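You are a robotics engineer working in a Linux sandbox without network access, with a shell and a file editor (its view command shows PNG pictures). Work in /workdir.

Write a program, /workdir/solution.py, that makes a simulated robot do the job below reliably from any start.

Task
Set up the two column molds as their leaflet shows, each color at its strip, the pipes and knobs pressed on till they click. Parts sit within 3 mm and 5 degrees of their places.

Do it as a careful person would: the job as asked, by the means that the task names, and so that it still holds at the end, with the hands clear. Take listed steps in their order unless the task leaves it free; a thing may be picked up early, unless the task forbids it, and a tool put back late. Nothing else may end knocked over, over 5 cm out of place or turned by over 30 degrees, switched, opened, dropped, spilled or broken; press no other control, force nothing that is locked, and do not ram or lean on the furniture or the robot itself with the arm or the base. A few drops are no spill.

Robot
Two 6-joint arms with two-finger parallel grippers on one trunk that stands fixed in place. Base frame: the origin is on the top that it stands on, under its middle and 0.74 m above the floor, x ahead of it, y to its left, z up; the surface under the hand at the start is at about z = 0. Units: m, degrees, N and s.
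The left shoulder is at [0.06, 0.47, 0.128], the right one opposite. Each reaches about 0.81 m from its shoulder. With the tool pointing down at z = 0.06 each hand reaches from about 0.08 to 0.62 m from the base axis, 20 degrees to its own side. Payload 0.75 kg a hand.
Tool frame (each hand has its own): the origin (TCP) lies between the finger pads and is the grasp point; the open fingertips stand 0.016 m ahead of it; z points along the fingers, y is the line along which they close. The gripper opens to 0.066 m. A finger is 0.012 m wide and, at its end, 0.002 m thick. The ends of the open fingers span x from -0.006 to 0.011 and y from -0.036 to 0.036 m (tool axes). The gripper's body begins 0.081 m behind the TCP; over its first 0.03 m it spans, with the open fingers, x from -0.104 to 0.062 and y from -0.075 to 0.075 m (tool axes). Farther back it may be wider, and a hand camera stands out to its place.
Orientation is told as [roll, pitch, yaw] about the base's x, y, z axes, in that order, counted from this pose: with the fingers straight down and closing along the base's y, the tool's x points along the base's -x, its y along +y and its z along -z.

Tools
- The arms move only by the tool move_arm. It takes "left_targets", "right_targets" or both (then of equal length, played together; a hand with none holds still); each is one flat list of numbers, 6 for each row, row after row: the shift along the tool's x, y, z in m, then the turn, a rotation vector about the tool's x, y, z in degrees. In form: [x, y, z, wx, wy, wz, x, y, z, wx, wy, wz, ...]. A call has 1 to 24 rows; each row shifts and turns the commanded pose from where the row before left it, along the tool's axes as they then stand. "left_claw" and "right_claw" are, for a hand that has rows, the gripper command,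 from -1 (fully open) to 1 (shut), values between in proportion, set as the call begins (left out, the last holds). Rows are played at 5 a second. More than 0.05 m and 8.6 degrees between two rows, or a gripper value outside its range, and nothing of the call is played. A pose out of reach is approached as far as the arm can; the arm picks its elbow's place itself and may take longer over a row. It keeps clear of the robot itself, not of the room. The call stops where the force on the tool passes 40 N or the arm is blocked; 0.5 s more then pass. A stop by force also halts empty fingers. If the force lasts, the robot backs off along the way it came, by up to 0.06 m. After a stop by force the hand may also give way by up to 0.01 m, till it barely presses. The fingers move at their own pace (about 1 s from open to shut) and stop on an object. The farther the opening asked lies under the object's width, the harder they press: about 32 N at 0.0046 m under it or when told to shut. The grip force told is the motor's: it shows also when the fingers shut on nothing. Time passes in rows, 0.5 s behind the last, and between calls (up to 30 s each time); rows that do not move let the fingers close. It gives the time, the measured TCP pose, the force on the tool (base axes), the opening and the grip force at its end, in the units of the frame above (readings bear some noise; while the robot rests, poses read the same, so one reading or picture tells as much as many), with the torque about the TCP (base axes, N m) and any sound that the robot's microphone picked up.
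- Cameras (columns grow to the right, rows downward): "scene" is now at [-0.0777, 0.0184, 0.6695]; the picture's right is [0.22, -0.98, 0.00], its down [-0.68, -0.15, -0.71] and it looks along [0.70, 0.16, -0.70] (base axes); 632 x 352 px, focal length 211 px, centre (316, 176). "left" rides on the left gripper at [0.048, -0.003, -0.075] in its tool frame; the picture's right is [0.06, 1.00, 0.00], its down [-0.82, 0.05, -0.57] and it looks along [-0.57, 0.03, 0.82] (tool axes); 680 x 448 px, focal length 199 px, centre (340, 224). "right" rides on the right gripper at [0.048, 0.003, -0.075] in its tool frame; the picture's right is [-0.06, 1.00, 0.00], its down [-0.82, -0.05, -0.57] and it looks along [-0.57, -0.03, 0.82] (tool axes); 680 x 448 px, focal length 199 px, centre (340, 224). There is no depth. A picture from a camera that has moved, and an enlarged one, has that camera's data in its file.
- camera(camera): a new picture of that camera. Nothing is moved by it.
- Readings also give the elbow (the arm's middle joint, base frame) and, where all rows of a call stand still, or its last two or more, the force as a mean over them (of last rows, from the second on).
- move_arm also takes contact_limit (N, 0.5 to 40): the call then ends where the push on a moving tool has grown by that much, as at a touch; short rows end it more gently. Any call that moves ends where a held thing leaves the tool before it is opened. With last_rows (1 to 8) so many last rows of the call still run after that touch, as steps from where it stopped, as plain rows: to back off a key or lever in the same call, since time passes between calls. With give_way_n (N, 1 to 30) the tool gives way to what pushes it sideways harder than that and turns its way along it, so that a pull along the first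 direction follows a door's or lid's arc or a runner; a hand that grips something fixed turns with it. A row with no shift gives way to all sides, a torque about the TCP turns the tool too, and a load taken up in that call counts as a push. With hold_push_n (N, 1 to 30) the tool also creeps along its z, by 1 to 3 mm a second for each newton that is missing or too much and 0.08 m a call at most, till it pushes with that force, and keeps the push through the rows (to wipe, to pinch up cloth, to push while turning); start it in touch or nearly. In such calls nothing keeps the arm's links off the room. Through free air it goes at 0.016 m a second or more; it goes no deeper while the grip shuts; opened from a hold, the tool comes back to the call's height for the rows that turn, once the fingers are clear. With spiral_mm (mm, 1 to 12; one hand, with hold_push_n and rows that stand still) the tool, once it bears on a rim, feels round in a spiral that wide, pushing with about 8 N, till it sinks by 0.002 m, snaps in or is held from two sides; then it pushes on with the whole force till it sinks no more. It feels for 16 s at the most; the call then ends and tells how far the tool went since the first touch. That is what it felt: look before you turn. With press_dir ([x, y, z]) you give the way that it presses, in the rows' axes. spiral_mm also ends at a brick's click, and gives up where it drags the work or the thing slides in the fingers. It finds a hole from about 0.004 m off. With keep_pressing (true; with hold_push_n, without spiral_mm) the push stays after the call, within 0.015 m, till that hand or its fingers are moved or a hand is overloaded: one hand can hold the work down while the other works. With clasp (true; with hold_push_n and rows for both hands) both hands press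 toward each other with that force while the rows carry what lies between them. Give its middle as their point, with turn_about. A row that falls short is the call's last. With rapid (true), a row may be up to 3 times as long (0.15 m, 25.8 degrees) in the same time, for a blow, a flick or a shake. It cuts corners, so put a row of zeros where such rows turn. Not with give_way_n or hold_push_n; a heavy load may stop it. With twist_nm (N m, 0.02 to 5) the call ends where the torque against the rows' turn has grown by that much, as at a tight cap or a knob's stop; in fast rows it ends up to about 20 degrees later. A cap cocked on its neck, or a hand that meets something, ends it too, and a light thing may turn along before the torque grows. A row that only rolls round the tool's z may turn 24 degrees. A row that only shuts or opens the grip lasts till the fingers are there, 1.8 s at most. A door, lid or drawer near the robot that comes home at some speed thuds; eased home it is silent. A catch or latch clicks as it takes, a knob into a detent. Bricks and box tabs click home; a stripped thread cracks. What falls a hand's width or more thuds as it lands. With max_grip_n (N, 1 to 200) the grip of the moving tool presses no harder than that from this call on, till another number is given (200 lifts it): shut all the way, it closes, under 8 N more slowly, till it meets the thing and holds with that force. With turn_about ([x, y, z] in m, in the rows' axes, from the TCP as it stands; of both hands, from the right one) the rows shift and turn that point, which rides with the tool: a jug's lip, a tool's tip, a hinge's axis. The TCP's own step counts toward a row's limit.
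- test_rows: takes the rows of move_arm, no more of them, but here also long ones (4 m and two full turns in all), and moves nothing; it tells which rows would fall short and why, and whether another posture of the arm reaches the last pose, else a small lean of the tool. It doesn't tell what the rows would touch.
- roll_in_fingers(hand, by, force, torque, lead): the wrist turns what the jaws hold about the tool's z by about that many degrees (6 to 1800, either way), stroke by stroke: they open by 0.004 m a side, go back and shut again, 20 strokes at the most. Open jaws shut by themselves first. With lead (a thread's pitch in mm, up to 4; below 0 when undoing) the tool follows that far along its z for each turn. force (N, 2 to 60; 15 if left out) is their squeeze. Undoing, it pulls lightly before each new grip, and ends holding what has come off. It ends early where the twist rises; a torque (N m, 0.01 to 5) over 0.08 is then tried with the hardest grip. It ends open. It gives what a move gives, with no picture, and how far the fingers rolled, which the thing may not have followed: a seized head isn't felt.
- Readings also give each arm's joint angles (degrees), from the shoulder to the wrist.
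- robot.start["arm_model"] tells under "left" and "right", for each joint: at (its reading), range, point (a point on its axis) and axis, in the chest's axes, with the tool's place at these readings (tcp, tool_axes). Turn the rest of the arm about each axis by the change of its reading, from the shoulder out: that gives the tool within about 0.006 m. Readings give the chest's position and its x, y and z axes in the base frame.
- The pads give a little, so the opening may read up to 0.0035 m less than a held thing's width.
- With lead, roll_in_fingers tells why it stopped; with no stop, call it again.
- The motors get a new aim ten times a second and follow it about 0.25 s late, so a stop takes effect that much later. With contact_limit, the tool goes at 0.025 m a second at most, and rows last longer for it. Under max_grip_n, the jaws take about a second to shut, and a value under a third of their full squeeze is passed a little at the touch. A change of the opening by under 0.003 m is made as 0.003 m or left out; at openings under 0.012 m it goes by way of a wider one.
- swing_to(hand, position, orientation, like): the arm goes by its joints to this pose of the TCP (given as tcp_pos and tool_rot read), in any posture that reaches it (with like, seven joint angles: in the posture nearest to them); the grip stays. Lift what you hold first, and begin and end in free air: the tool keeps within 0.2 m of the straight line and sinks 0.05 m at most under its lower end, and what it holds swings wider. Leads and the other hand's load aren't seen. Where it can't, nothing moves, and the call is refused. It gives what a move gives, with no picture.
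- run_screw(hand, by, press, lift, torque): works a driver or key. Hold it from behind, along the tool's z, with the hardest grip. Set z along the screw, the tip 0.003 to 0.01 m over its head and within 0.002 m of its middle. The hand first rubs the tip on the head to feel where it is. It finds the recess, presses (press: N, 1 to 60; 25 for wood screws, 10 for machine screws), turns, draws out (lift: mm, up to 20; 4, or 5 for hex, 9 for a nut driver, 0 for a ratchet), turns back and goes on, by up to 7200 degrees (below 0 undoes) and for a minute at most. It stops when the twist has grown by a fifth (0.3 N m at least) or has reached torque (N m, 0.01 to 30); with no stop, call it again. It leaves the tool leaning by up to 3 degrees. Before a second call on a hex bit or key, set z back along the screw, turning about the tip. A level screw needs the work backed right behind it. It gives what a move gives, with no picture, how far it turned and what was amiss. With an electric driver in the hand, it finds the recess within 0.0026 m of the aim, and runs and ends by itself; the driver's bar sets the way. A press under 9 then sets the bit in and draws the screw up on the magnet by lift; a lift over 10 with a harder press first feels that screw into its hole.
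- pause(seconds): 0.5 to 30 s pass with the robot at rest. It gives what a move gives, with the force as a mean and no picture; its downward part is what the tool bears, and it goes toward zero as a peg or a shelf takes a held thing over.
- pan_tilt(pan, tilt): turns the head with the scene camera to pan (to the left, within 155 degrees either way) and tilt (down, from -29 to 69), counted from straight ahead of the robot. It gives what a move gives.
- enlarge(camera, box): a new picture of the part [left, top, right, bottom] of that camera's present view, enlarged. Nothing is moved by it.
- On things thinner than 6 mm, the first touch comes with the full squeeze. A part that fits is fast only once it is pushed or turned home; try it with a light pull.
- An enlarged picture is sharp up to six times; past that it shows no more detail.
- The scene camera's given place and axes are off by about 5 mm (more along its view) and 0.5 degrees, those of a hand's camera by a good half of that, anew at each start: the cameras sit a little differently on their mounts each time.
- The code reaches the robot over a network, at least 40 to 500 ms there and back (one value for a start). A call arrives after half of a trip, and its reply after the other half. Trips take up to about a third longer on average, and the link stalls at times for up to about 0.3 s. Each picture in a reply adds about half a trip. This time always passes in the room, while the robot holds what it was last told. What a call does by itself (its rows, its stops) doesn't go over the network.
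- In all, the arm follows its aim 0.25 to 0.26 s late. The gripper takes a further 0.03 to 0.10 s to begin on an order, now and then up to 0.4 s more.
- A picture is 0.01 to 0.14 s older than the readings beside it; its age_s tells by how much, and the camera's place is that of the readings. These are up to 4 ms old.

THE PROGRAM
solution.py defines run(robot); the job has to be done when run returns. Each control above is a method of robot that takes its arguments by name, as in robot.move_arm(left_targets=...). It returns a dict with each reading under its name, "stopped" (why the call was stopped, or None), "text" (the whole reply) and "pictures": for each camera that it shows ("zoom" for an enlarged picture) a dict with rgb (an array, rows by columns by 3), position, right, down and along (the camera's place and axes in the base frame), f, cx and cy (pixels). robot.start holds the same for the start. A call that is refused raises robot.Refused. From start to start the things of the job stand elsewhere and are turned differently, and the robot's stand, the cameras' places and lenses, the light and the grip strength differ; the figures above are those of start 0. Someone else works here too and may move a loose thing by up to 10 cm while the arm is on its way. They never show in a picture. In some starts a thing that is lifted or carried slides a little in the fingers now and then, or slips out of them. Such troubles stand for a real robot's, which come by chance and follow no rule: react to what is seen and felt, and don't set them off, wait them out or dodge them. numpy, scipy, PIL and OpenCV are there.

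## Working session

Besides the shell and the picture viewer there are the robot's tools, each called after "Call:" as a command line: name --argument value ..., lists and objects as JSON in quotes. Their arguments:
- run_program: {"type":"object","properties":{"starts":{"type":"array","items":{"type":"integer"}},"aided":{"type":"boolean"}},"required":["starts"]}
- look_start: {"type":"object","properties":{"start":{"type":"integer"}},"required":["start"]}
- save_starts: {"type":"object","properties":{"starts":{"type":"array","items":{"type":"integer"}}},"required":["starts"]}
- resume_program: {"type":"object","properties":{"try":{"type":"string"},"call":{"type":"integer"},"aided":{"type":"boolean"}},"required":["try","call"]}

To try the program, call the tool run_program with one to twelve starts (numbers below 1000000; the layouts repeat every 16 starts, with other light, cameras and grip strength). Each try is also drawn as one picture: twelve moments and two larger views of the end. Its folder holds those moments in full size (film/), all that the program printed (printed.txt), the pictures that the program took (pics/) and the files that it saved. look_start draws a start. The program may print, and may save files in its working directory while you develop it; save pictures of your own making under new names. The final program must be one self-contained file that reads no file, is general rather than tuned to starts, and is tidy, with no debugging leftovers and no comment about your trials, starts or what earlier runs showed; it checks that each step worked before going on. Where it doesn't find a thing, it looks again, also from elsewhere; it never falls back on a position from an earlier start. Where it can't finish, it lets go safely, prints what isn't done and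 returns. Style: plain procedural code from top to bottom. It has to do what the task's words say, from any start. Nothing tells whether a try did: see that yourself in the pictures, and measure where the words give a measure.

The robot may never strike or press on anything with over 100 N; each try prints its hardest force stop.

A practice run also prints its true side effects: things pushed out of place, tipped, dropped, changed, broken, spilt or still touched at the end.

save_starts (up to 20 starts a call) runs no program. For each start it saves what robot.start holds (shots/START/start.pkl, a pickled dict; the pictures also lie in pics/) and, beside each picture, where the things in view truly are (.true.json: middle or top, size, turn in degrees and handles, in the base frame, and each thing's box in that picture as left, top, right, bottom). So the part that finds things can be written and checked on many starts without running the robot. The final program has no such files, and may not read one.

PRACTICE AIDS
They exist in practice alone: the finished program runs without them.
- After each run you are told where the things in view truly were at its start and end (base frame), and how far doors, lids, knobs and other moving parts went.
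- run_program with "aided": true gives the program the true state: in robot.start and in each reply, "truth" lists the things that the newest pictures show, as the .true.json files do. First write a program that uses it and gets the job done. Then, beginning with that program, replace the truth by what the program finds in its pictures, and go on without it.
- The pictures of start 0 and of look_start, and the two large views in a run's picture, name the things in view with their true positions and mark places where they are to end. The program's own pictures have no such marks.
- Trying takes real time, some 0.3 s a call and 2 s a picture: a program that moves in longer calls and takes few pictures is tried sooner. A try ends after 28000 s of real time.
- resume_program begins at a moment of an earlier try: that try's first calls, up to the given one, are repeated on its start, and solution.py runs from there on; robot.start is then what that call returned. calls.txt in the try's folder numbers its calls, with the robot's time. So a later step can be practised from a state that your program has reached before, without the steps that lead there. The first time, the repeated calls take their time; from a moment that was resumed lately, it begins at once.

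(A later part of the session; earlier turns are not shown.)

View /workdir/tmp/m.png

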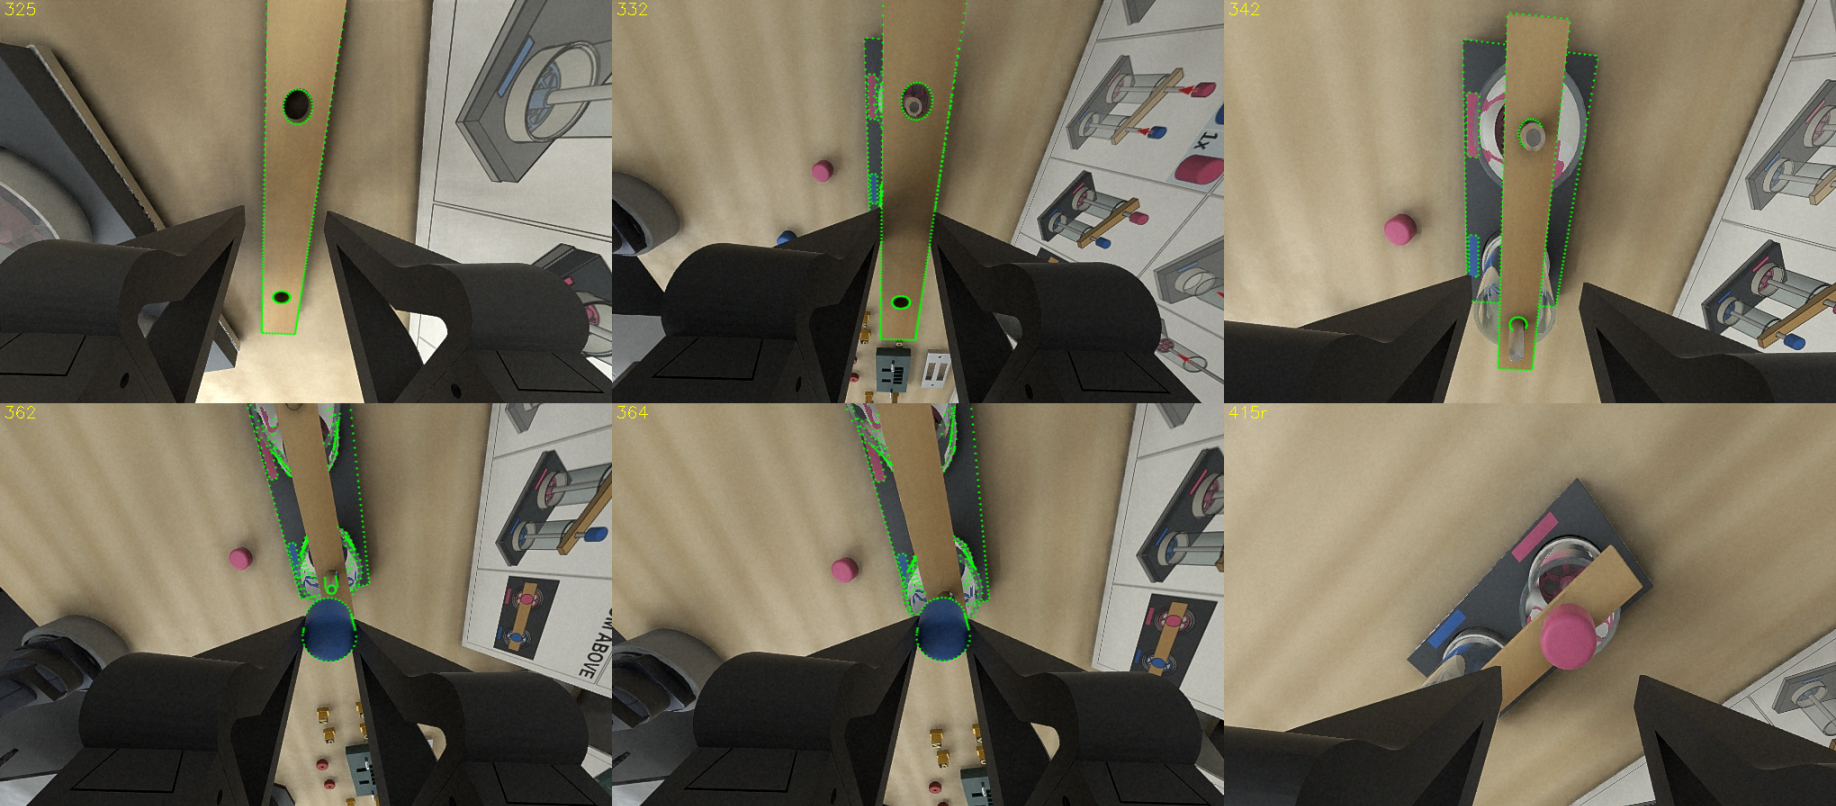

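```bash
cd /workdir && wc -l src/*.py && cat src/p1_head.py src/p2*.py
```

```text
  145 src/p1_head.py
  144 src/p2_arm.py
  285 src/p3_edges.py
  180 src/p4_find.py
  224 src/p5_plan.py
  246 src/p6_look.py
  272 src/p7_handle.py
   54 src/p8_job.py
 1550 total
"""Sets up the two column molds in the leaflet's order: cups, pipes, screens, guide bar, knobs.

Parts are found by colour in the head camera and measured by fitting their edges. The stand is the
reference that all three cameras and both arms are calibrated against. Units: m, rad, N.
"""
import re
from functools import lru_cache
from itertools import compress, product
from types import SimpleNamespace as Record

import cv2
import numpy as np
from scipy import ndimage
from scipy.optimize import least_squares
from scipy.spatial import ConvexHull
from scipy.spatial.transform import Rotation

DEG = np.pi / 180
UP = np.array([0.0, 0.0, 1.0])

# The kit. A part's frame has z up, as assembled, and its origin in the middle of its foot.
STAND_HALF_WIDTH, STAND_HALF_LENGTH, STAND_HEIGHT = 0.042, 0.089, 0.022
SEAT_OFFSET, RECESS_RADIUS, RECESS_DEPTH = 0.046, 0.0289, 0.01
STRIP_NEAR, STRIP_FAR, STRIP_HALF_LENGTH = -0.0402, -0.0318, 0.0182
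CUP_RADIUS, CUP_BORE, CUP_HEIGHT, CUP_CHAMFER, CUP_FLOOR = 0.028, 0.0253, 0.024, 0.0012, 0.006
PIPE_RADIUS, PIPE_BORE, PIPE_LENGTH, PIPE_CHAMFER = 0.025, 0.0224, 0.1, 0.0002
DISC_RADIUS, DISC_HEIGHT = 0.0212, 0.0035
ROD_RADIUS, ROD_LENGTH, ROD_TIP_RADIUS, ROD_TAPER = 0.004, 0.142, 0.0025, 0.002
BAR_HALF_WIDTH, BAR_HALF_LENGTH, BAR_HEIGHT, BAR_LUG, HOLE_RADIUS = 0.011, 0.08, 0.015, 0.0035, 0.00495
KNOB_RADIUS, KNOB_HEIGHT, KNOB_ROUNDING, KNOB_BORE_DEPTH = 0.011, 0.02, 0.002, 0.012

# The arms.
SHOULDER = np.array([0.06, 0.47, 0.128])
UPPER_ARM, FOREARM, HAND_LENGTH = np.array([0.05955, 0.0, 0.3]), 0.3, 0.1998
FLANGE_TO_TOOL = np.array([[0.0, 0.0, 1.0], [0.0, 1.0, 0.0], [-1.0, 0.0, 0.0]])
TOOL_DOWN = np.diag([-1.0, 1.0, -1.0])
JOINT_LOW = np.array([-100, -26, 14, -100, 15, -170]) * DEG
JOINT_HIGH = np.array([100, 66, 165, 100, 121, 170]) * DEG
PARKED = np.array([0, -15, 85, 0, 90, 0]) * DEG
STIFFNESS = np.array([60.0, 230.0, 235.0, 60.0, 150.0, 30.0])
FULL_OPENING = 0.066

# Corners of a finger in tool axes, y counted outward from the opening: four at the tip, four at the root.
FINGER = np.array([[-0.0019, 0.0, 0.0147], [0.0079, 0.0, 0.0147], [-0.0019, 0.0015, 0.0147], [0.0079, 0.0015, 0.0147],
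                   [-0.024, 0.0061, -0.046], [0.02, 0.0061, -0.046], [-0.02, 0.0285, -0.046], [0.0199, 0.0285, -0.046]])
FINGER_CARRIAGE = ([-0.025, 0.0, -0.08], [0.024, 0.029, -0.042])
FINGER_RAIL = ([-0.038, -0.075, -0.1], [0.03, 0.075, -0.078])

# The other bulk of a hand, as boxes in tool axes: motor, depth camera, hand camera.
HAND_BOXES = (([-0.04, -0.022, -0.135], [0.02, 0.022, -0.1]), ([-0.112, -0.021, -0.137], [-0.06, 0.021, -0.095]),
              ([0.03, -0.014, -0.1], [0.062, 0.014, -0.07]))

# The table is mapped on this grid. Things on it that are no part of the kit count as this high.
GRID_STEP = 0.004
GRID_X, GRID_Y = np.arange(-0.1, 0.8, GRID_STEP), np.arange(-0.6, 0.76, GRID_STEP)
TABLE = np.stack(np.broadcast_arrays(GRID_X[:, None], GRID_Y, 0.0), -1)
CLUTTER_HEIGHT, LEAFLET_HEIGHT, LEAFLET_SLOPE = 0.04, 0.27, np.tan(19 * DEG)

# How each kind is held: the width between the fingers, the spare room on each side when they open, the height
# of the pinch on the part and its depth in the tool, the squeeze, and the tool's best tilt from the part's axis.
HOLDS = {
    "cup": Record(width=0.056, spare=0.005, height=0.018, depth=0.01, force=12, tilt=0),
    "pipe": Record(width=0.05, spare=0.008, height=0.058, depth=0.007, force=30, tilt=45),
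    "screen": Record(width=0.008, spare=0.011, height=0.124, depth=0.007, force=20, tilt=0),
    "bar": Record(width=0.022, spare=0.008, height=0.0105, depth=0.01, force=20, tilt=0),
    "knob": Record(width=0.022, spare=0.008, height=0.012, depth=0.009, force=30, tilt=0),
}
PINCH_X, HOVER = 0.002, 0.06

# Where each kind ends: the height of its foot, the kind that takes it, how far above that it is first looked at,
# and the forces that it is pressed home with, one after the other.
CUP_FOOT = STAND_HEIGHT - RECESS_DEPTH
PIPE_FOOT = CUP_FOOT + CUP_FLOOR
SEATS = {
    "cup": Record(height=CUP_FOOT, onto="stand", staging=0.025, slant=5 * DEG, forces=()),
    "pipe": Record(height=PIPE_FOOT, onto="cup", staging=0.025, slant=0, forces=(5, 10, 15, 20, 25, 30)),
    "screen": Record(height=PIPE_FOOT, onto="pipe", staging=0.02, slant=0, forces=()),
    "bar": Record(height=PIPE_FOOT + PIPE_LENGTH - BAR_LUG, onto="screen", staging=0.04, slant=0, forces=()),
    "knob": Record(height=PIPE_FOOT + ROD_LENGTH - KNOB_BORE_DEPTH, onto="screen", staging=0.04, slant=0, forces=(5, 10, 15, 20, 25, 30)),
}
PARTS = [("screen", "pink"), ("screen", "blue"), ("knob", "pink"), ("knob", "blue"), ("bar", "tan"),
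         ("pipe", "grey"), ("pipe", "grey"), ("cup", "grey"), ("cup", "grey")]
STEPS = [(kind, colour) for kind in SEATS for colour in ([None] if kind == "bar" else ["blue", "pink"])]
HEAD_DIRECTIONS = ((12, 58), (28, 52), (-5, 52))

world = Record()


class Trouble(Exception):
    """A step did not work."""


# ---------------------------------------------------------------- poses


def spin(axis, angle):
    """Rotation matrices about the x (0), y (1) or z (2) axis."""
    angle = np.asarray(angle, float)
    i, j = (axis + 1) % 3, (axis + 2) % 3
    R = np.zeros(angle.shape + (3, 3))
    R[..., axis, axis] = 1
    R[..., i, i] = R[..., j, j] = np.cos(angle)
    R[..., j, i] = np.sin(angle)
    R[..., i, j] = -np.sin(angle)
    return R


def pose(position=(0, 0, 0), R=np.eye(3)):
    position = np.asarray(position, float)
    T = np.zeros(np.broadcast_shapes(position.shape[:-1], R.shape[:-2]) + (4, 4))
    T[..., :3, :3], T[..., :3, 3], T[..., 3, 3] = R, position, 1
    return T


def inverse(T):
    return np.linalg.inv(T)


def carry(T, points):
    return np.asarray(points) @ np.swapaxes(T[..., :3, :3], -1, -2) + (T[..., None, :3, 3] if T.ndim > 2 else T[:3, 3])


def shifted(T, shift):
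    return pose(T[..., :3, 3] + shift, T[..., :3, :3])


def nudged(T, twist):
    """The pose turned about its origin by twist[:3] and shifted by twist[3:]."""
    return pose(T[:3, 3] + twist[3:], Rotation.from_rotvec(twist[:3]).as_matrix() @ T[:3, :3])


def twist_between(start, end):
    return np.r_[Rotation.from_matrix(end[:3, :3] @ start[:3, :3].T).as_rotvec(), end[:3, 3] - start[:3, 3]]


def length(vectors):
    return np.linalg.norm(vectors, axis=-1)


def unit(vectors):
    return vectors / (length(vectors)[..., None] + 1e-12)


def lean(T):
    return np.arccos(np.clip(T[2, 2], -1, 1))


# ---------------------------------------------------------------- arm kinematics


def chain(arm, q):
    """Tool pose, points on the six joint axes and their directions, for joint angles as read."""
    q = np.asarray(q)
    turret = spin(2, arm.sign * q[..., 0])
    upper = turret @ spin(1, q[..., 1])
    fore = upper @ spin(1, q[..., 2] - np.pi / 2)
    rolled = fore @ spin(0, arm.sign * q[..., 3])
    flange = rolled @ spin(1, q[..., 4]) @ spin(0, arm.sign * q[..., 5])
    elbow = arm.shoulder + upper @ UPPER_ARM
    wrist = elbow + FOREARM * fore[..., 0]
    shoulder = np.broadcast_to(arm.shoulder, elbow.shape)
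    points = [shoulder, shoulder, elbow, wrist, wrist, wrist]
    axes = [arm.sign * turret[..., 2], turret[..., 1], turret[..., 1],
            arm.sign * fore[..., 0], rolled[..., 1], arm.sign * flange[..., 0]]
    return pose(wrist + HAND_LENGTH * flange[..., 0], flange @ FLANGE_TO_TOOL), np.array(points), np.array(axes)


def tool_pose(arm, q=None):
    """Where the tool truly is, as far as the calibration knows."""
    return arm.correction @ chain(arm, (arm.q if q is None else q) + arm.offsets)[0]


def joints_for(arm, T):
    """Joint angles that truly bring the tool to the poses T; NaN where they are out of reach."""
    T = inverse(arm.correction) @ T
    wrist = T[..., :3, 3] - HAND_LENGTH * T[..., :3, 2] - arm.shoulder
    heading, radius, height = np.arctan2(wrist[..., 1], wrist[..., 0]), length(wrist[..., :2]), wrist[..., 2]
    reach, upper = length(wrist), length(UPPER_ARM)
    rise = np.arctan2(height, radius) + np.arccos(np.clip((upper**2 + reach**2 - FOREARM**2) / (2 * upper * reach), -1, 1))
    slope = np.arctan2(height - upper * np.sin(rise), radius - upper * np.cos(rise))
    shoulder = np.arctan2(UPPER_ARM[2], UPPER_ARM[0]) - rise
    M = np.swapaxes(spin(2, heading) @ spin(1, -slope), -1, -2) @ T[..., :3, :3] @ FLANGE_TO_TOOL.T
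    q = np.stack([arm.sign * heading, shoulder, np.pi / 2 - shoulder - slope,
                  arm.sign * np.arctan2(M[..., 1, 0], -M[..., 2, 0]), np.arccos(np.clip(M[..., 0, 0], -1, 1)),
                  arm.sign * np.arctan2(M[..., 0, 1], M[..., 0, 2])], -1) - arm.offsets
    reached = (reach < upper + FOREARM - 0.003) & np.all((q > JOINT_LOW - 2 * DEG) & (q < JOINT_HIGH + 2 * DEG), -1)
    return np.where(reached[..., None], q, np.nan)


def jacobian(arm, q, point):
    """Turn of the tool and shift of a point that rides with it, for a turn of each joint."""
    _, points, axes = chain(arm, q)
    return np.c_[axes, np.cross(axes, point - points)].T


def read_joints(arm, reply):
    """The joint angles, refined with the finer readings of the tool's pose and the elbow."""
    q = np.delete(np.array(reply[arm.side + "_joint angles"], float), 2) * DEG
    turn = Rotation.from_euler("xyz", reply[arm.side + "_tool_rot"], degrees=True).as_matrix()
    T, points, _ = chain(arm, q)
    miss = twist_between(T, pose(reply[arm.side + "_tcp_pos"], turn @ TOOL_DOWN))
    at_elbow = jacobian(arm, q, points[2])[3:] * [1, 1, 0, 0, 0, 0]
    weights = np.r_[np.ones(9), np.full(6, 6.0)]
    A = np.vstack([np.eye(6), jacobian(arm, q, T[:3, 3]), at_elbow])
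    b = np.r_[np.zeros(6), miss, reply[arm.side + "_elbow"] - points[2]]
    return q + np.linalg.lstsq(A * weights[:, None], b * weights, rcond=None)[0]


def new_arm(side, start):
    sign = -1 if side == "left" else 1
    arm = Record(side=side, sign=sign, shoulder=SHOULDER * [1, -sign, 1], offsets=np.zeros(6), mounting=pose(), correction=pose(),
                 sag=np.zeros(6), play=np.array([0.2, 0.6, 0.4, 0.3, 0.2, 0.2]) * DEG,
                 opening=start[side + "_grip_width"], held=None, sightings=[], lens_doubt=0.003)
    arm.q = read_joints(arm, start)
    arm.aim = arm.q.copy()
    arm.lens = inverse(tool_pose(arm)) @ camera_pose(start["pictures"][side])
    return arm


# ---------------------------------------------------------------- arm motion


def rows_along(arm, aims, pace):
    """Rows for move_arm that take the commanded joint angles through the given ones."""
    rows, last = [], arm.aim
    for aim in aims:
        count = 1
        while True:
            poses = chain(arm, np.linspace(last, aim, count + 1))[0]
            steps = inverse(poses[:-1]) @ poses[1:]
            turns = Rotation.from_matrix(steps[:, :3, :3]).as_rotvec(degrees=True)
            excess = max(length(steps[:, :3, 3]).max() / pace, length(turns).max() / min(8, 250 * pace))
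            if excess <= 1:
                break
            count = int(count * excess) + 1
        rows += np.c_[steps[:, :3, 3], turns].tolist()
        last = aim
    return rows


def drive(arm, aims, pace=0.04, touching=False, **options):
    """Commands the joints through aims, at most pace metres a row. Tells whether that ran unstopped."""
    rows, before, aimed, stopped = rows_along(arm, aims, pace), arm.q, arm.aim, None
    while rows and not stopped:
        batch, rows = rows[:24], rows[24:]
        reply = world.robot.move_arm(**{arm.side + "_targets": [x for row in batch for x in row]}, **options)
        stopped = reply["stopped"]
        heard(reply)  #D
        world.clicked = world.clicked or bool(re.search("heard:.*(snap|click)", reply["text"]))
    arm.q = read_joints(arm, reply)
    arm.opening, arm.force = reply[arm.side + "_grip_width"], np.array(reply[arm.side + "_ft_force"])
    arm.aim = arm.q.copy() if stopped else aims[-1]
    if not stopped and not touching:
        learn_lag(arm, arm.q - before, arm.aim - aimed)
    return not stopped


def learn_lag(arm, moved, asked):
    """Updates how far the joints trail their command: by sag, plus play in the direction of motion.

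    The shoulder's friction grows with the reach, so its lag is learnt for each direction alone.
    """
    excess = arm.aim - arm.q - arm.sag
    way = np.where(np.abs(moved) > 0.1 * DEG, np.sign(moved), np.sign(excess) * (np.abs(excess) > arm.play))
    surprise = (excess - way * arm.play) * np.abs(way) * np.where(np.abs(moved) > 3 * DEG, 0.8, 0.55)
    surprise[1] = 0.4 * (excess - way * arm.play)[1] * (way[1] * asked[1] > 0.2 * DEG)
    arm.sag += surprise
    arm.play[1] = max(arm.play[1] + way[1] * surprise[1], 0.2 * DEG)


def aim_for(arm, q, last=None):
    """The command that brings the joints to q in spite of their sag and friction."""
    step = q - (arm.q if last is None else last)
    return q + arm.sag + arm.play * np.where(np.abs(step) > 0.02 * DEG, np.sign(step), 0)


def measure_friction(arm):
    """Rocks all joints to and fro to learn how far each trails its command."""
    middle, lags = arm.aim, []
    for way in (1, -1) * 3:
        drive(arm, [middle - way * 2.5 * DEG, middle], pace=0.006)
        lags.append(way * (arm.aim - arm.q))
    arm.play = np.clip(np.mean(lags, 0) / DEG, 0.08, [0.3, 1.2, 0.6, 0.18, 0.18, 0.18]) * DEG
    arm.sag = arm.aim - arm.q + arm.play


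def set_grip(arm, opening, force=200):
    claw = float(np.clip(1 - 2 * opening / FULL_OPENING, -1, 1))
    drive(arm, [arm.aim], touching=True, max_grip_n=force, **{arm.side + "_claw": claw})
```

```bash
cd /workdir && cat src/p3*.py src/p4*.py
```

```text
# ---------------------------------------------------------------- shapes


def new_body(kind, T, colour=None, opening=0.0):
    return Record(kind=kind, T=T, colour=colour, opening=opening, placed=False)


def line(start, end, step):
    """Points along a straight edge, each followed by the edge's direction."""
    start, end = np.array(start, float), np.array(end, float)
    count = int(np.clip(length(end - start) / step, 2, 100))
    return np.c_[start + np.outer((np.arange(count) + 0.5) / count, end - start), np.tile(unit(end - start), (count, 1))]


def ring(radius, z, step, y=0.0):
    a = np.linspace(0, 2 * np.pi, int(np.clip(2 * np.pi * radius / step, 16, 160)), endpoint=False)
    return np.c_[radius * np.cos(a), y + radius * np.sin(a), z + 0 * a, -np.sin(a), np.cos(a), 0 * a]


def rectangle(x0, x1, y0, y1, z, step):
    corners = [(x0, y0, z), (x1, y0, z), (x1, y1, z), (x0, y1, z)]
    return np.vstack([line(corners[i - 1], corners[i], step) for i in range(4)])


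def flanks(radius, z0, z1, eye, step):
    """The two sides of a cylinder as seen from eye."""
    distance = length(eye[:2])
    if distance < 1.05 * radius:
        return np.zeros((0, 6))
    angles = np.arctan2(eye[1], eye[0]) + np.array([1, -1]) * np.arccos(radius / distance)
    return np.vstack([line([x, y, z0], [x, y, z1], step) for x, y in radius * np.c_[np.cos(angles), np.sin(angles)]])


def rounded_end(radius, top, rounding, eye, step):
    """The outline of a cylinder's rounded upper edge as seen from eye."""
    edge = ring(radius - rounding, top - rounding, step)
    outward, sight = unit(edge[:, :3] * [1, 1, 0]), unit(eye - edge[:, :3])
    normal = unit(outward * sight[:, 2:] - UP * (outward * sight).sum(1, keepdims=True))
    edge[:, :3] += rounding * normal
    return edge[(normal[:, 2] > 0) & (sight[:, 2] > 0)]


def box_corners(low, high):
    return np.array(list(product(*zip(low, high))))


def on_both_fingers(points, opening):
    return [(points + [0, opening / 2, 0]) * [1, side, 1] for side in (-1, 1)]


def outline(body, eye, step):
    """The edges of a body that may show from eye, in the body's frame."""
    if body.kind == "stand":
        edges = [rectangle(-STAND_HALF_WIDTH, STAND_HALF_WIDTH, -STAND_HALF_LENGTH, STAND_HALF_LENGTH, STAND_HEIGHT, step)]
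        for y in (-SEAT_OFFSET, SEAT_OFFSET):
            edges.append(rectangle(STRIP_NEAR, STRIP_FAR, y - STRIP_HALF_LENGTH, y + STRIP_HALF_LENGTH, STAND_HEIGHT, step))
            if not any(part.placed and length(part.T[:2, 3] - carry(body.T, [0, y, 0])[:2]) < 0.01 for part in world.parts):
                edges.append(ring(RECESS_RADIUS, STAND_HEIGHT, step, y))
    elif body.kind == "cup":
        edges = [ring(CUP_RADIUS, CUP_HEIGHT, step), ring(CUP_BORE, CUP_HEIGHT - CUP_CHAMFER, step), ring(CUP_RADIUS, 0, step),
                 flanks(CUP_RADIUS, 0, CUP_HEIGHT, eye, step)]
    elif body.kind == "pipe":
        edges = [flanks(PIPE_RADIUS, 0, PIPE_LENGTH, eye, step)]
        for z, outward in ((0, -1), (PIPE_LENGTH, 1)):
            rim = ring(PIPE_RADIUS, z - outward * PIPE_CHAMFER, step)
            facing = (eye[2] - z) * outward > 0
            edges += [rim, ring(PIPE_BORE, z, step)] if facing else [rim[rim[:, :2] @ eye[:2] > PIPE_RADIUS**2]]
    elif body.kind == "screen":
        bare = PIPE_LENGTH if body.placed else 0.014
        edges = [flanks(ROD_RADIUS, bare, ROD_LENGTH - ROD_TAPER, eye, step * (1 if body.placed else 2)), ring(ROD_TIP_RADIUS, ROD_LENGTH, step / 2)]
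        if not body.placed:
            edges.append(ring(DISC_RADIUS, 0, step))
            edges[-1][(edges[-1][:, :2] @ eye[:2] < DISC_RADIUS**2) == (eye[2] > 0), 2] = DISC_HEIGHT
    elif body.kind == "bar":
        edges = [rectangle(-BAR_HALF_WIDTH, BAR_HALF_WIDTH, -BAR_HALF_LENGTH, BAR_HALF_LENGTH, z, step) for z in (BAR_LUG, BAR_HEIGHT)]
        edges += [ring(HOLE_RADIUS, BAR_HEIGHT, step / 2, y) for y in (-SEAT_OFFSET, SEAT_OFFSET)]
    elif body.kind == "knob":
        edges = [ring(KNOB_RADIUS, 0, step), ring(ROD_RADIUS, 0, step), flanks(KNOB_RADIUS, 0, KNOB_HEIGHT - KNOB_ROUNDING, eye, step),
                 rounded_end(KNOB_RADIUS, KNOB_HEIGHT, KNOB_ROUNDING, eye, step)]
    else:
        edges = [line(corner[a], corner[a] + share * (corner[b] - corner[a]), step)
                 for corner in on_both_fingers(FINGER, body.opening) for a, b, share in ((0, 1, 1), (0, 4, 0.7), (3, 7, 0.55))]
    return np.vstack(edges)


@lru_cache(maxsize=64)
def opaque_parts(kind, opening):
    """What of a body blocks the view: convex solids as planes, and tubes as (bore, radius, foot, top)."""
    spare = box_corners([-0.001, 0, 0], [0.001, 0.001, 0.001])
    solids, tubes = {
        "stand": ([box_corners([-STAND_HALF_WIDTH, -STAND_HALF_LENGTH, 0], [STAND_HALF_WIDTH, STAND_HALF_LENGTH, STAND_HEIGHT])], []),
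        "cup": ([], [(CUP_BORE, CUP_RADIUS, 0, CUP_HEIGHT - CUP_CHAMFER / 2), (0, CUP_RADIUS, 0, CUP_FLOOR)]),
        "pipe": ([], []),
        "screen": ([], [(0, DISC_RADIUS, 0, DISC_HEIGHT), (0, ROD_RADIUS, 0, ROD_LENGTH - ROD_TAPER)]),
        "bar": ([box_corners([-BAR_HALF_WIDTH, -BAR_HALF_LENGTH, BAR_LUG], [BAR_HALF_WIDTH, BAR_HALF_LENGTH, BAR_HEIGHT])], []),
        "knob": ([], [(0, KNOB_RADIUS, 0, KNOB_HEIGHT - KNOB_ROUNDING)]),
        "fingers": ([*on_both_fingers((FINGER[:, None] + spare).reshape(-1, 3), opening),
                     *on_both_fingers(box_corners(*FINGER_CARRIAGE), opening), box_corners(*FINGER_RAIL)], []),
    }[kind]
    return [np.unique(ConvexHull(corners).equations.round(6), axis=0) for corners in solids], tubes


def cylinder_span(starts, ways, radius):
    """From where to where rays run inside an endless cylinder about z."""
    a, b = (ways[:, :2] ** 2).sum(1) + 1e-12, (starts[:, :2] * ways[:, :2]).sum(1)
    half = np.sqrt(np.maximum(b * b - a * ((starts[:, :2] ** 2).sum(1) - radius**2), 0))
    return (-b - half) / a, (-b + half) / a


def hidden(points, eye, bodies):
    """Which points lie behind one of the bodies."""
    blocked, skin = np.zeros(len(points), bool), 0.00025
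    for body in bodies:
        starts = carry(inverse(body.T), points)
        ways = carry(inverse(body.T), eye) - starts + 1e-9
        solids, tubes = opaque_parts(body.kind, round(body.opening, 4))
        for planes in solids:
            rate = ways @ planes[:, :3].T
            at = -(planes[:, 3] + skin + starts @ planes[:, :3].T) / rate
            blocked |= np.where(rate < 0, at, 0).max(1, initial=0) < np.where(rate > 0, at, 1).min(1, initial=1)
        for bore, radius, foot, top in tubes:
            ends = np.sort([(foot + skin - starts[:, 2]) / ways[:, 2], (top - skin - starts[:, 2]) / ways[:, 2]], 0)
            enter, leave = cylinder_span(starts, ways, radius - skin)
            enter, leave = np.maximum(np.maximum(enter, ends[0]), 0), np.minimum(np.minimum(leave, ends[1]), 1)
            bore_enter, bore_leave = cylinder_span(starts, ways, bore + skin if bore else 0)
            blocked |= (leave > enter) & ~((bore_enter <= enter) & (bore_leave >= leave))
    return blocked


# ---------------------------------------------------------------- pictures and edge fitting


def camera_pose(picture):
    u, _, vt = np.linalg.svd(np.c_[picture["right"], picture["down"], picture["along"]])
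    return pose(picture["position"], u @ vt)


def new_view(picture, T):
    """A picture as lightness, yellowness and redness, with its camera."""
    red, green, blue = np.moveaxis(np.log(picture["rgb"].astype(np.float32) + 10), 2, 0)
    return Record(T=T, f=picture["f"], centre=np.array([picture["cx"], picture["cy"]]), size=np.array(red.shape[::-1]),
                  tones=np.dstack([(red + green + blue) / 3, (red + green) / 2 - blue, red - green]), blurred={}, riders=[]
                  , rgb=picture["rgb"]  #D
                  )


def project(view, points):
    seen = (np.asarray(points) - view.T[:3, 3]) @ view.T[:3, :3]
    return view.centre + view.f * seen[..., :2] / np.maximum(seen[..., 2:], 1e-4)


def in_frame(view, pixels):
    return np.all((pixels > 2) & (pixels < view.size - 2), -1)


def blurred(view, sigma):
    if sigma not in view.blurred:
        view.blurred[sigma] = cv2.GaussianBlur(view.tones, (0, 0), sigma)
    return view.blurred[sigma]


def blockers(view, bodies):
    """The bodies together with those that ride with the view's camera."""
    return list(bodies) + [Record(**{**vars(body), "T": view.T @ T}) for body, T in view.riders
                           if not any(body is other for other in bodies)]


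def visible_edges(view, body, bodies):
    """Edge points of a body that show in the view: in the body's frame, as pixels, and their normals there."""
    eye = carry(inverse(body.T), view.T[:3, 3])
    edges = outline(body, eye, 4 * length(eye) / view.f)
    points = carry(body.T, edges[:, :3])
    pixels = project(view, points)
    shown = in_frame(view, pixels) & (points[:, 2] > -0.002)
    if body.kind != "fingers":
        shown[shown] = ~hidden(points[shown], view.T[:3, 3], blockers(view, bodies))
    along = unit(project(view, points + 1e-4 * edges[:, 3:] @ body.T[:3, :3].T) - pixels)
    return edges[shown, :3], pixels[shown], along[shown, ::-1] * [1, -1]


def nearest_edges(view, pixels, normals, sigma):
    """How far along each normal the likeliest edge of the picture lies, and how clear it is."""
    blur, reach = 0.7 if sigma < 3 else 1.2, int(2.5 * sigma + 2)
    offsets = np.arange(-reach, reach + 0.1, 0.5)
    grid = (pixels[:, None] + offsets[:, None] * normals[:, None] - 0.5).astype(np.float32)
    tones = cv2.remap(blurred(view, blur), grid[..., 0], grid[..., 1], cv2.INTER_LINEAR, borderMode=cv2.BORDER_REPLICATE)
    slope = length((tones[:, 2:] - tones[:, :-2]) * [1, 1.3, 1.3]) * (blur + 0.7) * 2.5
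    before, at, after = slope[:, :-2], slope[:, 1:-1], slope[:, 2:]
    score = ((at >= after) & (at > before)) * at / (at + 0.25) * np.exp(-0.5 * (offsets[2:-2] / sigma) ** 2)
    best, found = (np.arange(len(score)), score.argmax(1)), score.max(1) > 0
    fine = 0.25 * (before - after)[best] / np.minimum((before - 2 * at + after)[best], -1e-9)
    return (offsets[2:-2][best[1]] + fine) * found, np.clip((at[best] - 0.04) / 0.15, 0, 1) * found


def loose(thing, turn, shift, axes=np.eye(3)):
    """Lets a body or camera move in a fit, by about these angles and distances along the axes."""
    frame = np.kron(np.eye(2), axes)
    spread = np.r_[np.broadcast_to(turn, 3), np.broadcast_to(shift, 3)]
    return Record(thing=thing, start=thing.T, weight=frame @ np.diag(1 / spread**2) @ frame.T)


def fit(views, bodies, free, others=(), sigmas=(4, 2.5, 1.5, 1, 1)):
    """Moves the free things until the bodies' edges lie on those of the pictures.

    Each body is told how many of its edge points showed and what share of them found an edge.
    Returns the information matrix of the free things' twists.
    """
    slots = {id(entry.thing): slice(6 * i, 6 * i + 6) for i, entry in enumerate(free)}
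    for sigma in sigmas:
        matches = []
        for view in views:
            for body in bodies:
                points, pixels, normals = visible_edges(view, body, [*bodies, *others])
                if len(points) >= 5:
                    offsets, clarity = nearest_edges(view, pixels, normals, sigma)
                    matches.append(Record(view=view, body=body, points=points, normals=normals, clarity=clarity,
                                          pixels=pixels + offsets[:, None] * normals))
        for tolerance in sigma * np.array([1, 0.6, 0.4]):
            A, b = np.zeros((6 * len(free), 6 * len(free))), np.zeros(6 * len(free))
            for entry in free:
                slot = slots[id(entry.thing)]
                A[slot, slot] += entry.weight
                b[slot] -= entry.weight @ twist_between(entry.start, entry.thing.T)
            for match in matches:
                view, points = match.view, carry(match.body.T, match.points)
                match.misses = ((match.pixels - project(view, points)) * match.normals).sum(1)
                seen = carry(inverse(view.T), points)
                gain = np.c_[match.normals, -(match.normals * seen[:, :2]).sum(1) / seen[:, 2]]
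                gain = gain * (view.f / seen[:, 2:]) @ view.T[:3, :3].T
                J = np.zeros((len(points), len(b)))
                for thing, sign in ((match.body, 1), (view, -1)):
                    if id(thing) in slots:
                        J[:, slots[id(thing)]] = sign * np.c_[np.cross(points - thing.T[:3, 3], gain), gain]
                weights = match.clarity / (1 + (match.misses / tolerance) ** 2) / sigma**2
                A += J.T @ (J * weights[:, None])
                b += J.T @ (weights * match.misses)
            step = np.linalg.solve(A, b)
            for entry in free:
                entry.thing.T = nudged(entry.thing.T, step[slots[id(entry.thing)]])
    for body in bodies:
        hits = [(np.abs(match.misses) < 1) & (match.clarity > 0.15) for match in matches if match.body is body]
        body.shown = sum(map(len, hits))
        body.support = np.concatenate(hits).mean() if hits else 0.0
    return A


def gradient_moments(view):
    if not hasattr(view, "moments"):
        dx, dy = (cv2.Sobel(blurred(view, 1.0), -1, *order) / 8 for order in ((1, 0), (0, 1)))
        view.moments = [moment.sum(2) for moment in (dx * dx, dx * dy, dy * dy)]
    return view.moments


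def edge_likeness(xx, xy, yy, a, b):
    """From 0 to 1, how much these gradient moments look like an edge with the normal (a, b)."""
    return (a * a * xx + 2 * a * b * xy + b * b * yy) ** 2 / ((xx + yy + 0.0002) * (xx + yy + 1e-6))


def edge_scores(view, body, poses, others=()):
    """For each of many poses near the body's own, about how many of its edge points would lie on an edge."""
    points, _, normals = visible_edges(view, body, [body, *others])
    moments = sample(view, np.dstack(gradient_moments(view)), carry(poses, points))
    return edge_likeness(*np.moveaxis(moments, -1, 0), *normals.T).sum(-1)


def best_shift(view, bodies, reach, others=()):
    """The shift in pixels that best lays the bodies' edges on the picture's, and how well it does."""
    moments = [np.pad(moment, reach) for moment in gradient_moments(view)]
    total, count = np.zeros((2 * reach + 1, 2 * reach + 1), np.float32), 20
    for body in bodies:
        _, pixels, normals = visible_edges(view, body, [*bodies, *others])
        count += len(pixels)
        for (u, v), normal in zip(pixels.astype(int), normals):
            total += edge_likeness(*(moment[v:v + len(total), u:u + len(total)] for moment in moments), *normal)
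    _, best, _, place = cv2.minMaxLoc(cv2.GaussianBlur(total, (0, 0), 1))
    return (np.array(place) - reach) * (best > 0), best / count


def turn_view_onto(view, bodies, reach, others=()):
    """Turns the camera so that the bodies' edges come close to where the picture has them."""
    ray = np.r_[(project(view, bodies[0].T[:3, 3]) - view.centre) / view.f, 1]
    found = ray + np.r_[best_shift(view, bodies, reach, others)[0] / view.f, 0]
    view.T = nudged(view.T, np.r_[view.T[:3, :3] @ np.cross(unit(found), unit(ray)), 0, 0, 0])


# ---------------------------------------------------------------- finding things


@lru_cache(maxsize=None)
def surface(kind):
    """Points on the outside of a body."""
    def rings(radius, heights):
        return np.vstack([ring(radius, z, 0.012)[:, :3] for z in heights])

    def slab(half_width, half_length, heights):
        return np.vstack([rectangle(-half_width, half_width, -half_length, half_length, z, 0.008)[:, :3] for z in heights])

    return {
        "stand": slab(STAND_HALF_WIDTH, STAND_HALF_LENGTH, (0, STAND_HEIGHT)),
        "cup": rings(CUP_RADIUS, (0, CUP_HEIGHT)),
        "pipe": rings(PIPE_RADIUS, np.linspace(0, PIPE_LENGTH, 5)),
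        "screen": np.vstack([rings(DISC_RADIUS, (0, DISC_HEIGHT)), rings(ROD_RADIUS, np.linspace(0.02, ROD_LENGTH, 9))[::4]]),
        "bar": slab(BAR_HALF_WIDTH, BAR_HALF_LENGTH, (0, BAR_HEIGHT)),
        "knob": rings(KNOB_RADIUS, (0, KNOB_HEIGHT)),
    }[kind]


def middle_of(body):
    return carry(body.T, [0, 0, surface(body.kind)[:, 2].max() / 2])


def rest_poses(kind):
    """The ways a part can rest on the table, the usual one first, with its middle over the origin."""
    tips = {"stand": [0], "cup": [0, 180, 90], "pipe": [90, 0], "screen": [0, 97], "bar": [0, 180, 90], "knob": [0, 90, 180]}[kind]
    poses = []
    for tip in tips:
        R = spin(1, tip * DEG)
        middle = middle_of(new_body(kind, pose(R=R)))
        poses.append(pose([-middle[0], -middle[1], -(surface(kind) @ R.T)[:, 2].min()], R))
    return poses


def looks_same_turned(kind, T):
    return kind not in ("stand", "bar") and abs(T[2, 2]) > 0.9


def colour_marks(kind, colour):
    """Groups of points of a body, each with the colour that shows there."""
    points = surface(kind)
    if kind == "stand":
        strips = [[(STRIP_NEAR + STRIP_FAR) / 2, side * SEAT_OFFSET + y, STAND_HEIGHT] for side in (-1, 1) for y in (-0.013, 0, 0.013)]
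        return [("dark", points[points[:, 0] > -0.03][::3] * [0.85, 0.93, 1]), ("strip", np.array(strips))]
    if kind == "screen":
        return [(colour, np.vstack([ring(DISC_RADIUS - 0.002, 0.002, 1)[:, :3], ring(0.004, 0.006, 1)[::2, :3]]))]
    middle = points.mean(0)
    return [(colour, middle + (points - middle) * ([0.6, 0.95, 0.6] if kind == "bar" else [0.85, 0.85, 0.93]))]


def ramp(values, start, full):
    return np.clip((values - start) / (full - start), 0, 1)


def on_table(view, pixels, z=0.0):
    """Where the rays through these pixels meet a level plane."""
    rays = np.concatenate([(pixels - view.centre) / view.f, np.ones(pixels.shape[:-1] + (1,))], -1) @ view.T[:3, :3].T
    return view.T[:3, 3] + rays * ((z - view.T[2, 3]) / np.minimum(rays[..., 2], -1e-3))[..., None]


def pixel_grid(view):
    return np.moveaxis(np.indices(view.size[::-1])[::-1], 0, -1) + 0.5


def colour_maps(view):
    """For each colour of the kit, how much each pixel has it, judged against the table's wood."""
    if not hasattr(view, "colours"):
        tones = blurred(view, 0.7)
        places = on_table(view, pixel_grid(view)[::4, ::4])
        near = (places[..., 0] > 0) & (places[..., 0] < 0.55) & (np.abs(places[..., 1] - 0.1) < 0.45)
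        samples = tones[::4, ::4][near] if near.sum() > 300 else tones[::4, ::4].reshape(-1, 3)
        samples = samples[samples[:, 0] > np.percentile(samples[:, 0], 90) - 0.6]
        wood = np.median(samples[samples[:, 1] > np.percentile(samples[:, 1], 80) - 0.12], 0)
        light, yellow, red = np.moveaxis(tones - wood, 2, 0)
        view.colours = {
            "blue": ramp(yellow, -0.4, -0.55) * ramp(red, -0.15, -0.28),
            "pink": ramp(red, 0.12, 0.24) * ramp(yellow, 0.1, -0.02),
            "grey": ramp(yellow, -0.07, -0.13) * ramp(yellow, -0.6, -0.45) * ramp(red, 0.04, -0.01) * ramp(light, -0.75, -0.5),
            "tan": ramp(yellow, 0.05, 0.12) * ramp(yellow, 0.55, 0.4) * ramp(red, 0.3, 0.22),
            "dark": ramp(light, -0.4, -0.65) * ramp(yellow, -0.08, -0.16),
            "wood": ramp(np.abs(yellow), 0.16, 0.1) * ramp(np.abs(red), 0.13, 0.08) * ramp(light, -0.8, -0.6),
        }
        view.colours["strip"] = np.maximum(view.colours["blue"], view.colours["pink"])
    return view.colours


def sample(view, image, points):
    """The image's values where these points show; zero outside of it."""
    pixels = project(view, points)
    u, v = np.moveaxis(np.clip(pixels, 0, view.size - 1).astype(int), -1, 0)
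    values = image[v, u]
    values[~in_frame(view, pixels)] = 0
    return values


def colour_score(view, kind, colour, T, unclaimed=1):
    """How well the picture has a body's colours if the body is at these poses."""
    scores = [sample(view, colour_maps(view)[name] * unclaimed, carry(T, points)).mean(-1) for name, points in colour_marks(kind, colour)]
    return np.prod(scores, 0) ** (1 / len(scores))


def silhouettes(view, bodies, margin):
    """The pixels that the bodies cover, and those within margin pixels of them."""
    mask = np.zeros(view.size[::-1], np.uint8)
    for body in bodies:
        points = surface(body.kind)
        pieces = [points[points[:, 2] < 0.01], points[points[:, 2] > 0.01]] if body.kind == "screen" else [points]
        for piece in pieces:
            pixels = np.clip(project(view, carry(body.T, piece)), -3000, 3000)
            cv2.fillConvexPoly(mask, cv2.convexHull(pixels.astype(np.int32)), 1)
    return cv2.dilate(mask, cv2.getStructuringElement(cv2.MORPH_ELLIPSE, (2 * margin + 1,) * 2)) > 0


def before_backdrop(points):
    """How far points lie in front of the leaflets, which lean back."""
    return np.interp(points[..., 1], GRID_Y, world.backdrop) + points[..., 2] * LEAFLET_SLOPE - points[..., 0]


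def guesses(view, kind, colour, known):
    """Likely poses of a part on the table by its colours, the best first."""
    places = TABLE[(TABLE[..., 0] > 0.02) & (np.abs(TABLE[..., 1] - 0.1) < 0.48) & (before_backdrop(TABLE) > 0.008)]
    places = places[distance_to(places + 0.01 * UP, known) > 0.006]
    beyond = before_backdrop(on_table(view, pixel_grid(view))) < 0
    unclaimed = np.where(silhouettes(view, known, 1) | beyond, 0.4, 1).astype(np.float32)
    name, marks = colour_marks(kind, colour)[0]
    nearby = cv2.dilate(cv2.blur(colour_maps(view)[name] * unclaimed, (3, 3)), np.ones((5, 5)))
    found = []
    for rank, rest in enumerate(rest_poses(kind)):
        turns = [0] if looks_same_turned(kind, rest) else np.arange(0, 360 if kind == "stand" else 180, 6) * DEG
        ranked = []
        for turn in turns:
            T = pose(R=spin(2, turn)) @ rest
            probes = carry(T, marks[::len(marks) // 7])
            likely = places[sample(view, nearby, places + probes.mean(0)) > 0.35]
            likely = likely[sample(view, nearby, likely[:, None] + probes).mean(1) > 0.45]
            poses = shifted(T, likely)
            ranked += zip(colour_score(view, kind, colour, poses, unclaimed) - 0.2 * (rank > 0), likely, poses)
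        kept = []
        for score, place, T in sorted(ranked, key=lambda entry: -entry[0]):
            if score < 0.25 or len(kept) == 3:
                break
            if all(length(place - other) > 0.03 for other in kept):
                kept.append(place)
                found.append((score, T))
    return [T for _, T in sorted(found, key=lambda entry: -entry[0])]


def fit_on_table(view, body, others, reach, swing=0.0, give=1e-5):
    """Fits a body that rests within reach of its pose and is turned by up to swing.

    give is how far the camera's height may be off.
    """
    start, pivot = body.T, carry(body.T, colour_marks(body.kind, body.colour)[0][1].mean(0))
    reach = int(reach * view.f / length(pivot - view.T[:3, 3])) + 1
    trials = []
    for turn in [0] if looks_same_turned(body.kind, start) else np.arange(-swing, swing + 0.001, 3 * DEG):
        body.T = pose(pivot, spin(2, turn)) @ shifted(start, -pivot)
        shift, score = best_shift(view, [body], reach, others)
        trials.append((score, shifted(body.T, on_table(view, project(view, pivot) + shift, pivot[2]) - pivot)))
    body.T = max(trials, key=lambda trial: trial[0])[1]
    fit([view], [body], [loose(body, [2 * give, 2 * give, 10 * DEG], [0.01, 0.01, give])], others)
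    return body.support * min(1.0, colour_score(view, body.kind, body.colour, body.T) / 0.7) * min(1.0, body.shown / 25)


def map_surroundings(view, known):
    """Notes where the free table ends, at the leaflets and the wall, and what else lies on it."""
    wood = sample(view, colour_maps(view)["wood"], TABLE) > 0.5
    patches, _ = ndimage.label(ndimage.binary_opening(wood, np.ones((3, 3))))
    bare = np.isin(patches, np.flatnonzero(np.bincount(patches.ravel())[1:] > 300) + 1)
    ends = np.where(bare, TABLE[..., 0], -1).max(0)
    world.backdrop = ndimage.grey_erosion(ndimage.grey_closing(ends, 41, mode="nearest"), 5)
    world.wall = np.median(np.where(bare, TABLE[..., 1], -1).max(1)[(GRID_X > 0.25) & (GRID_X < 0.55)])
    unexplained = sample(view, ~silhouettes(view, known, int(view.f / 60)), TABLE) & (before_backdrop(TABLE) > 0.01)
    clutter = ndimage.binary_opening(~wood & unexplained, np.ones((2, 2)))
    world.clutter = ndimage.distance_transform_edt(~clutter) * GRID_STEP
```

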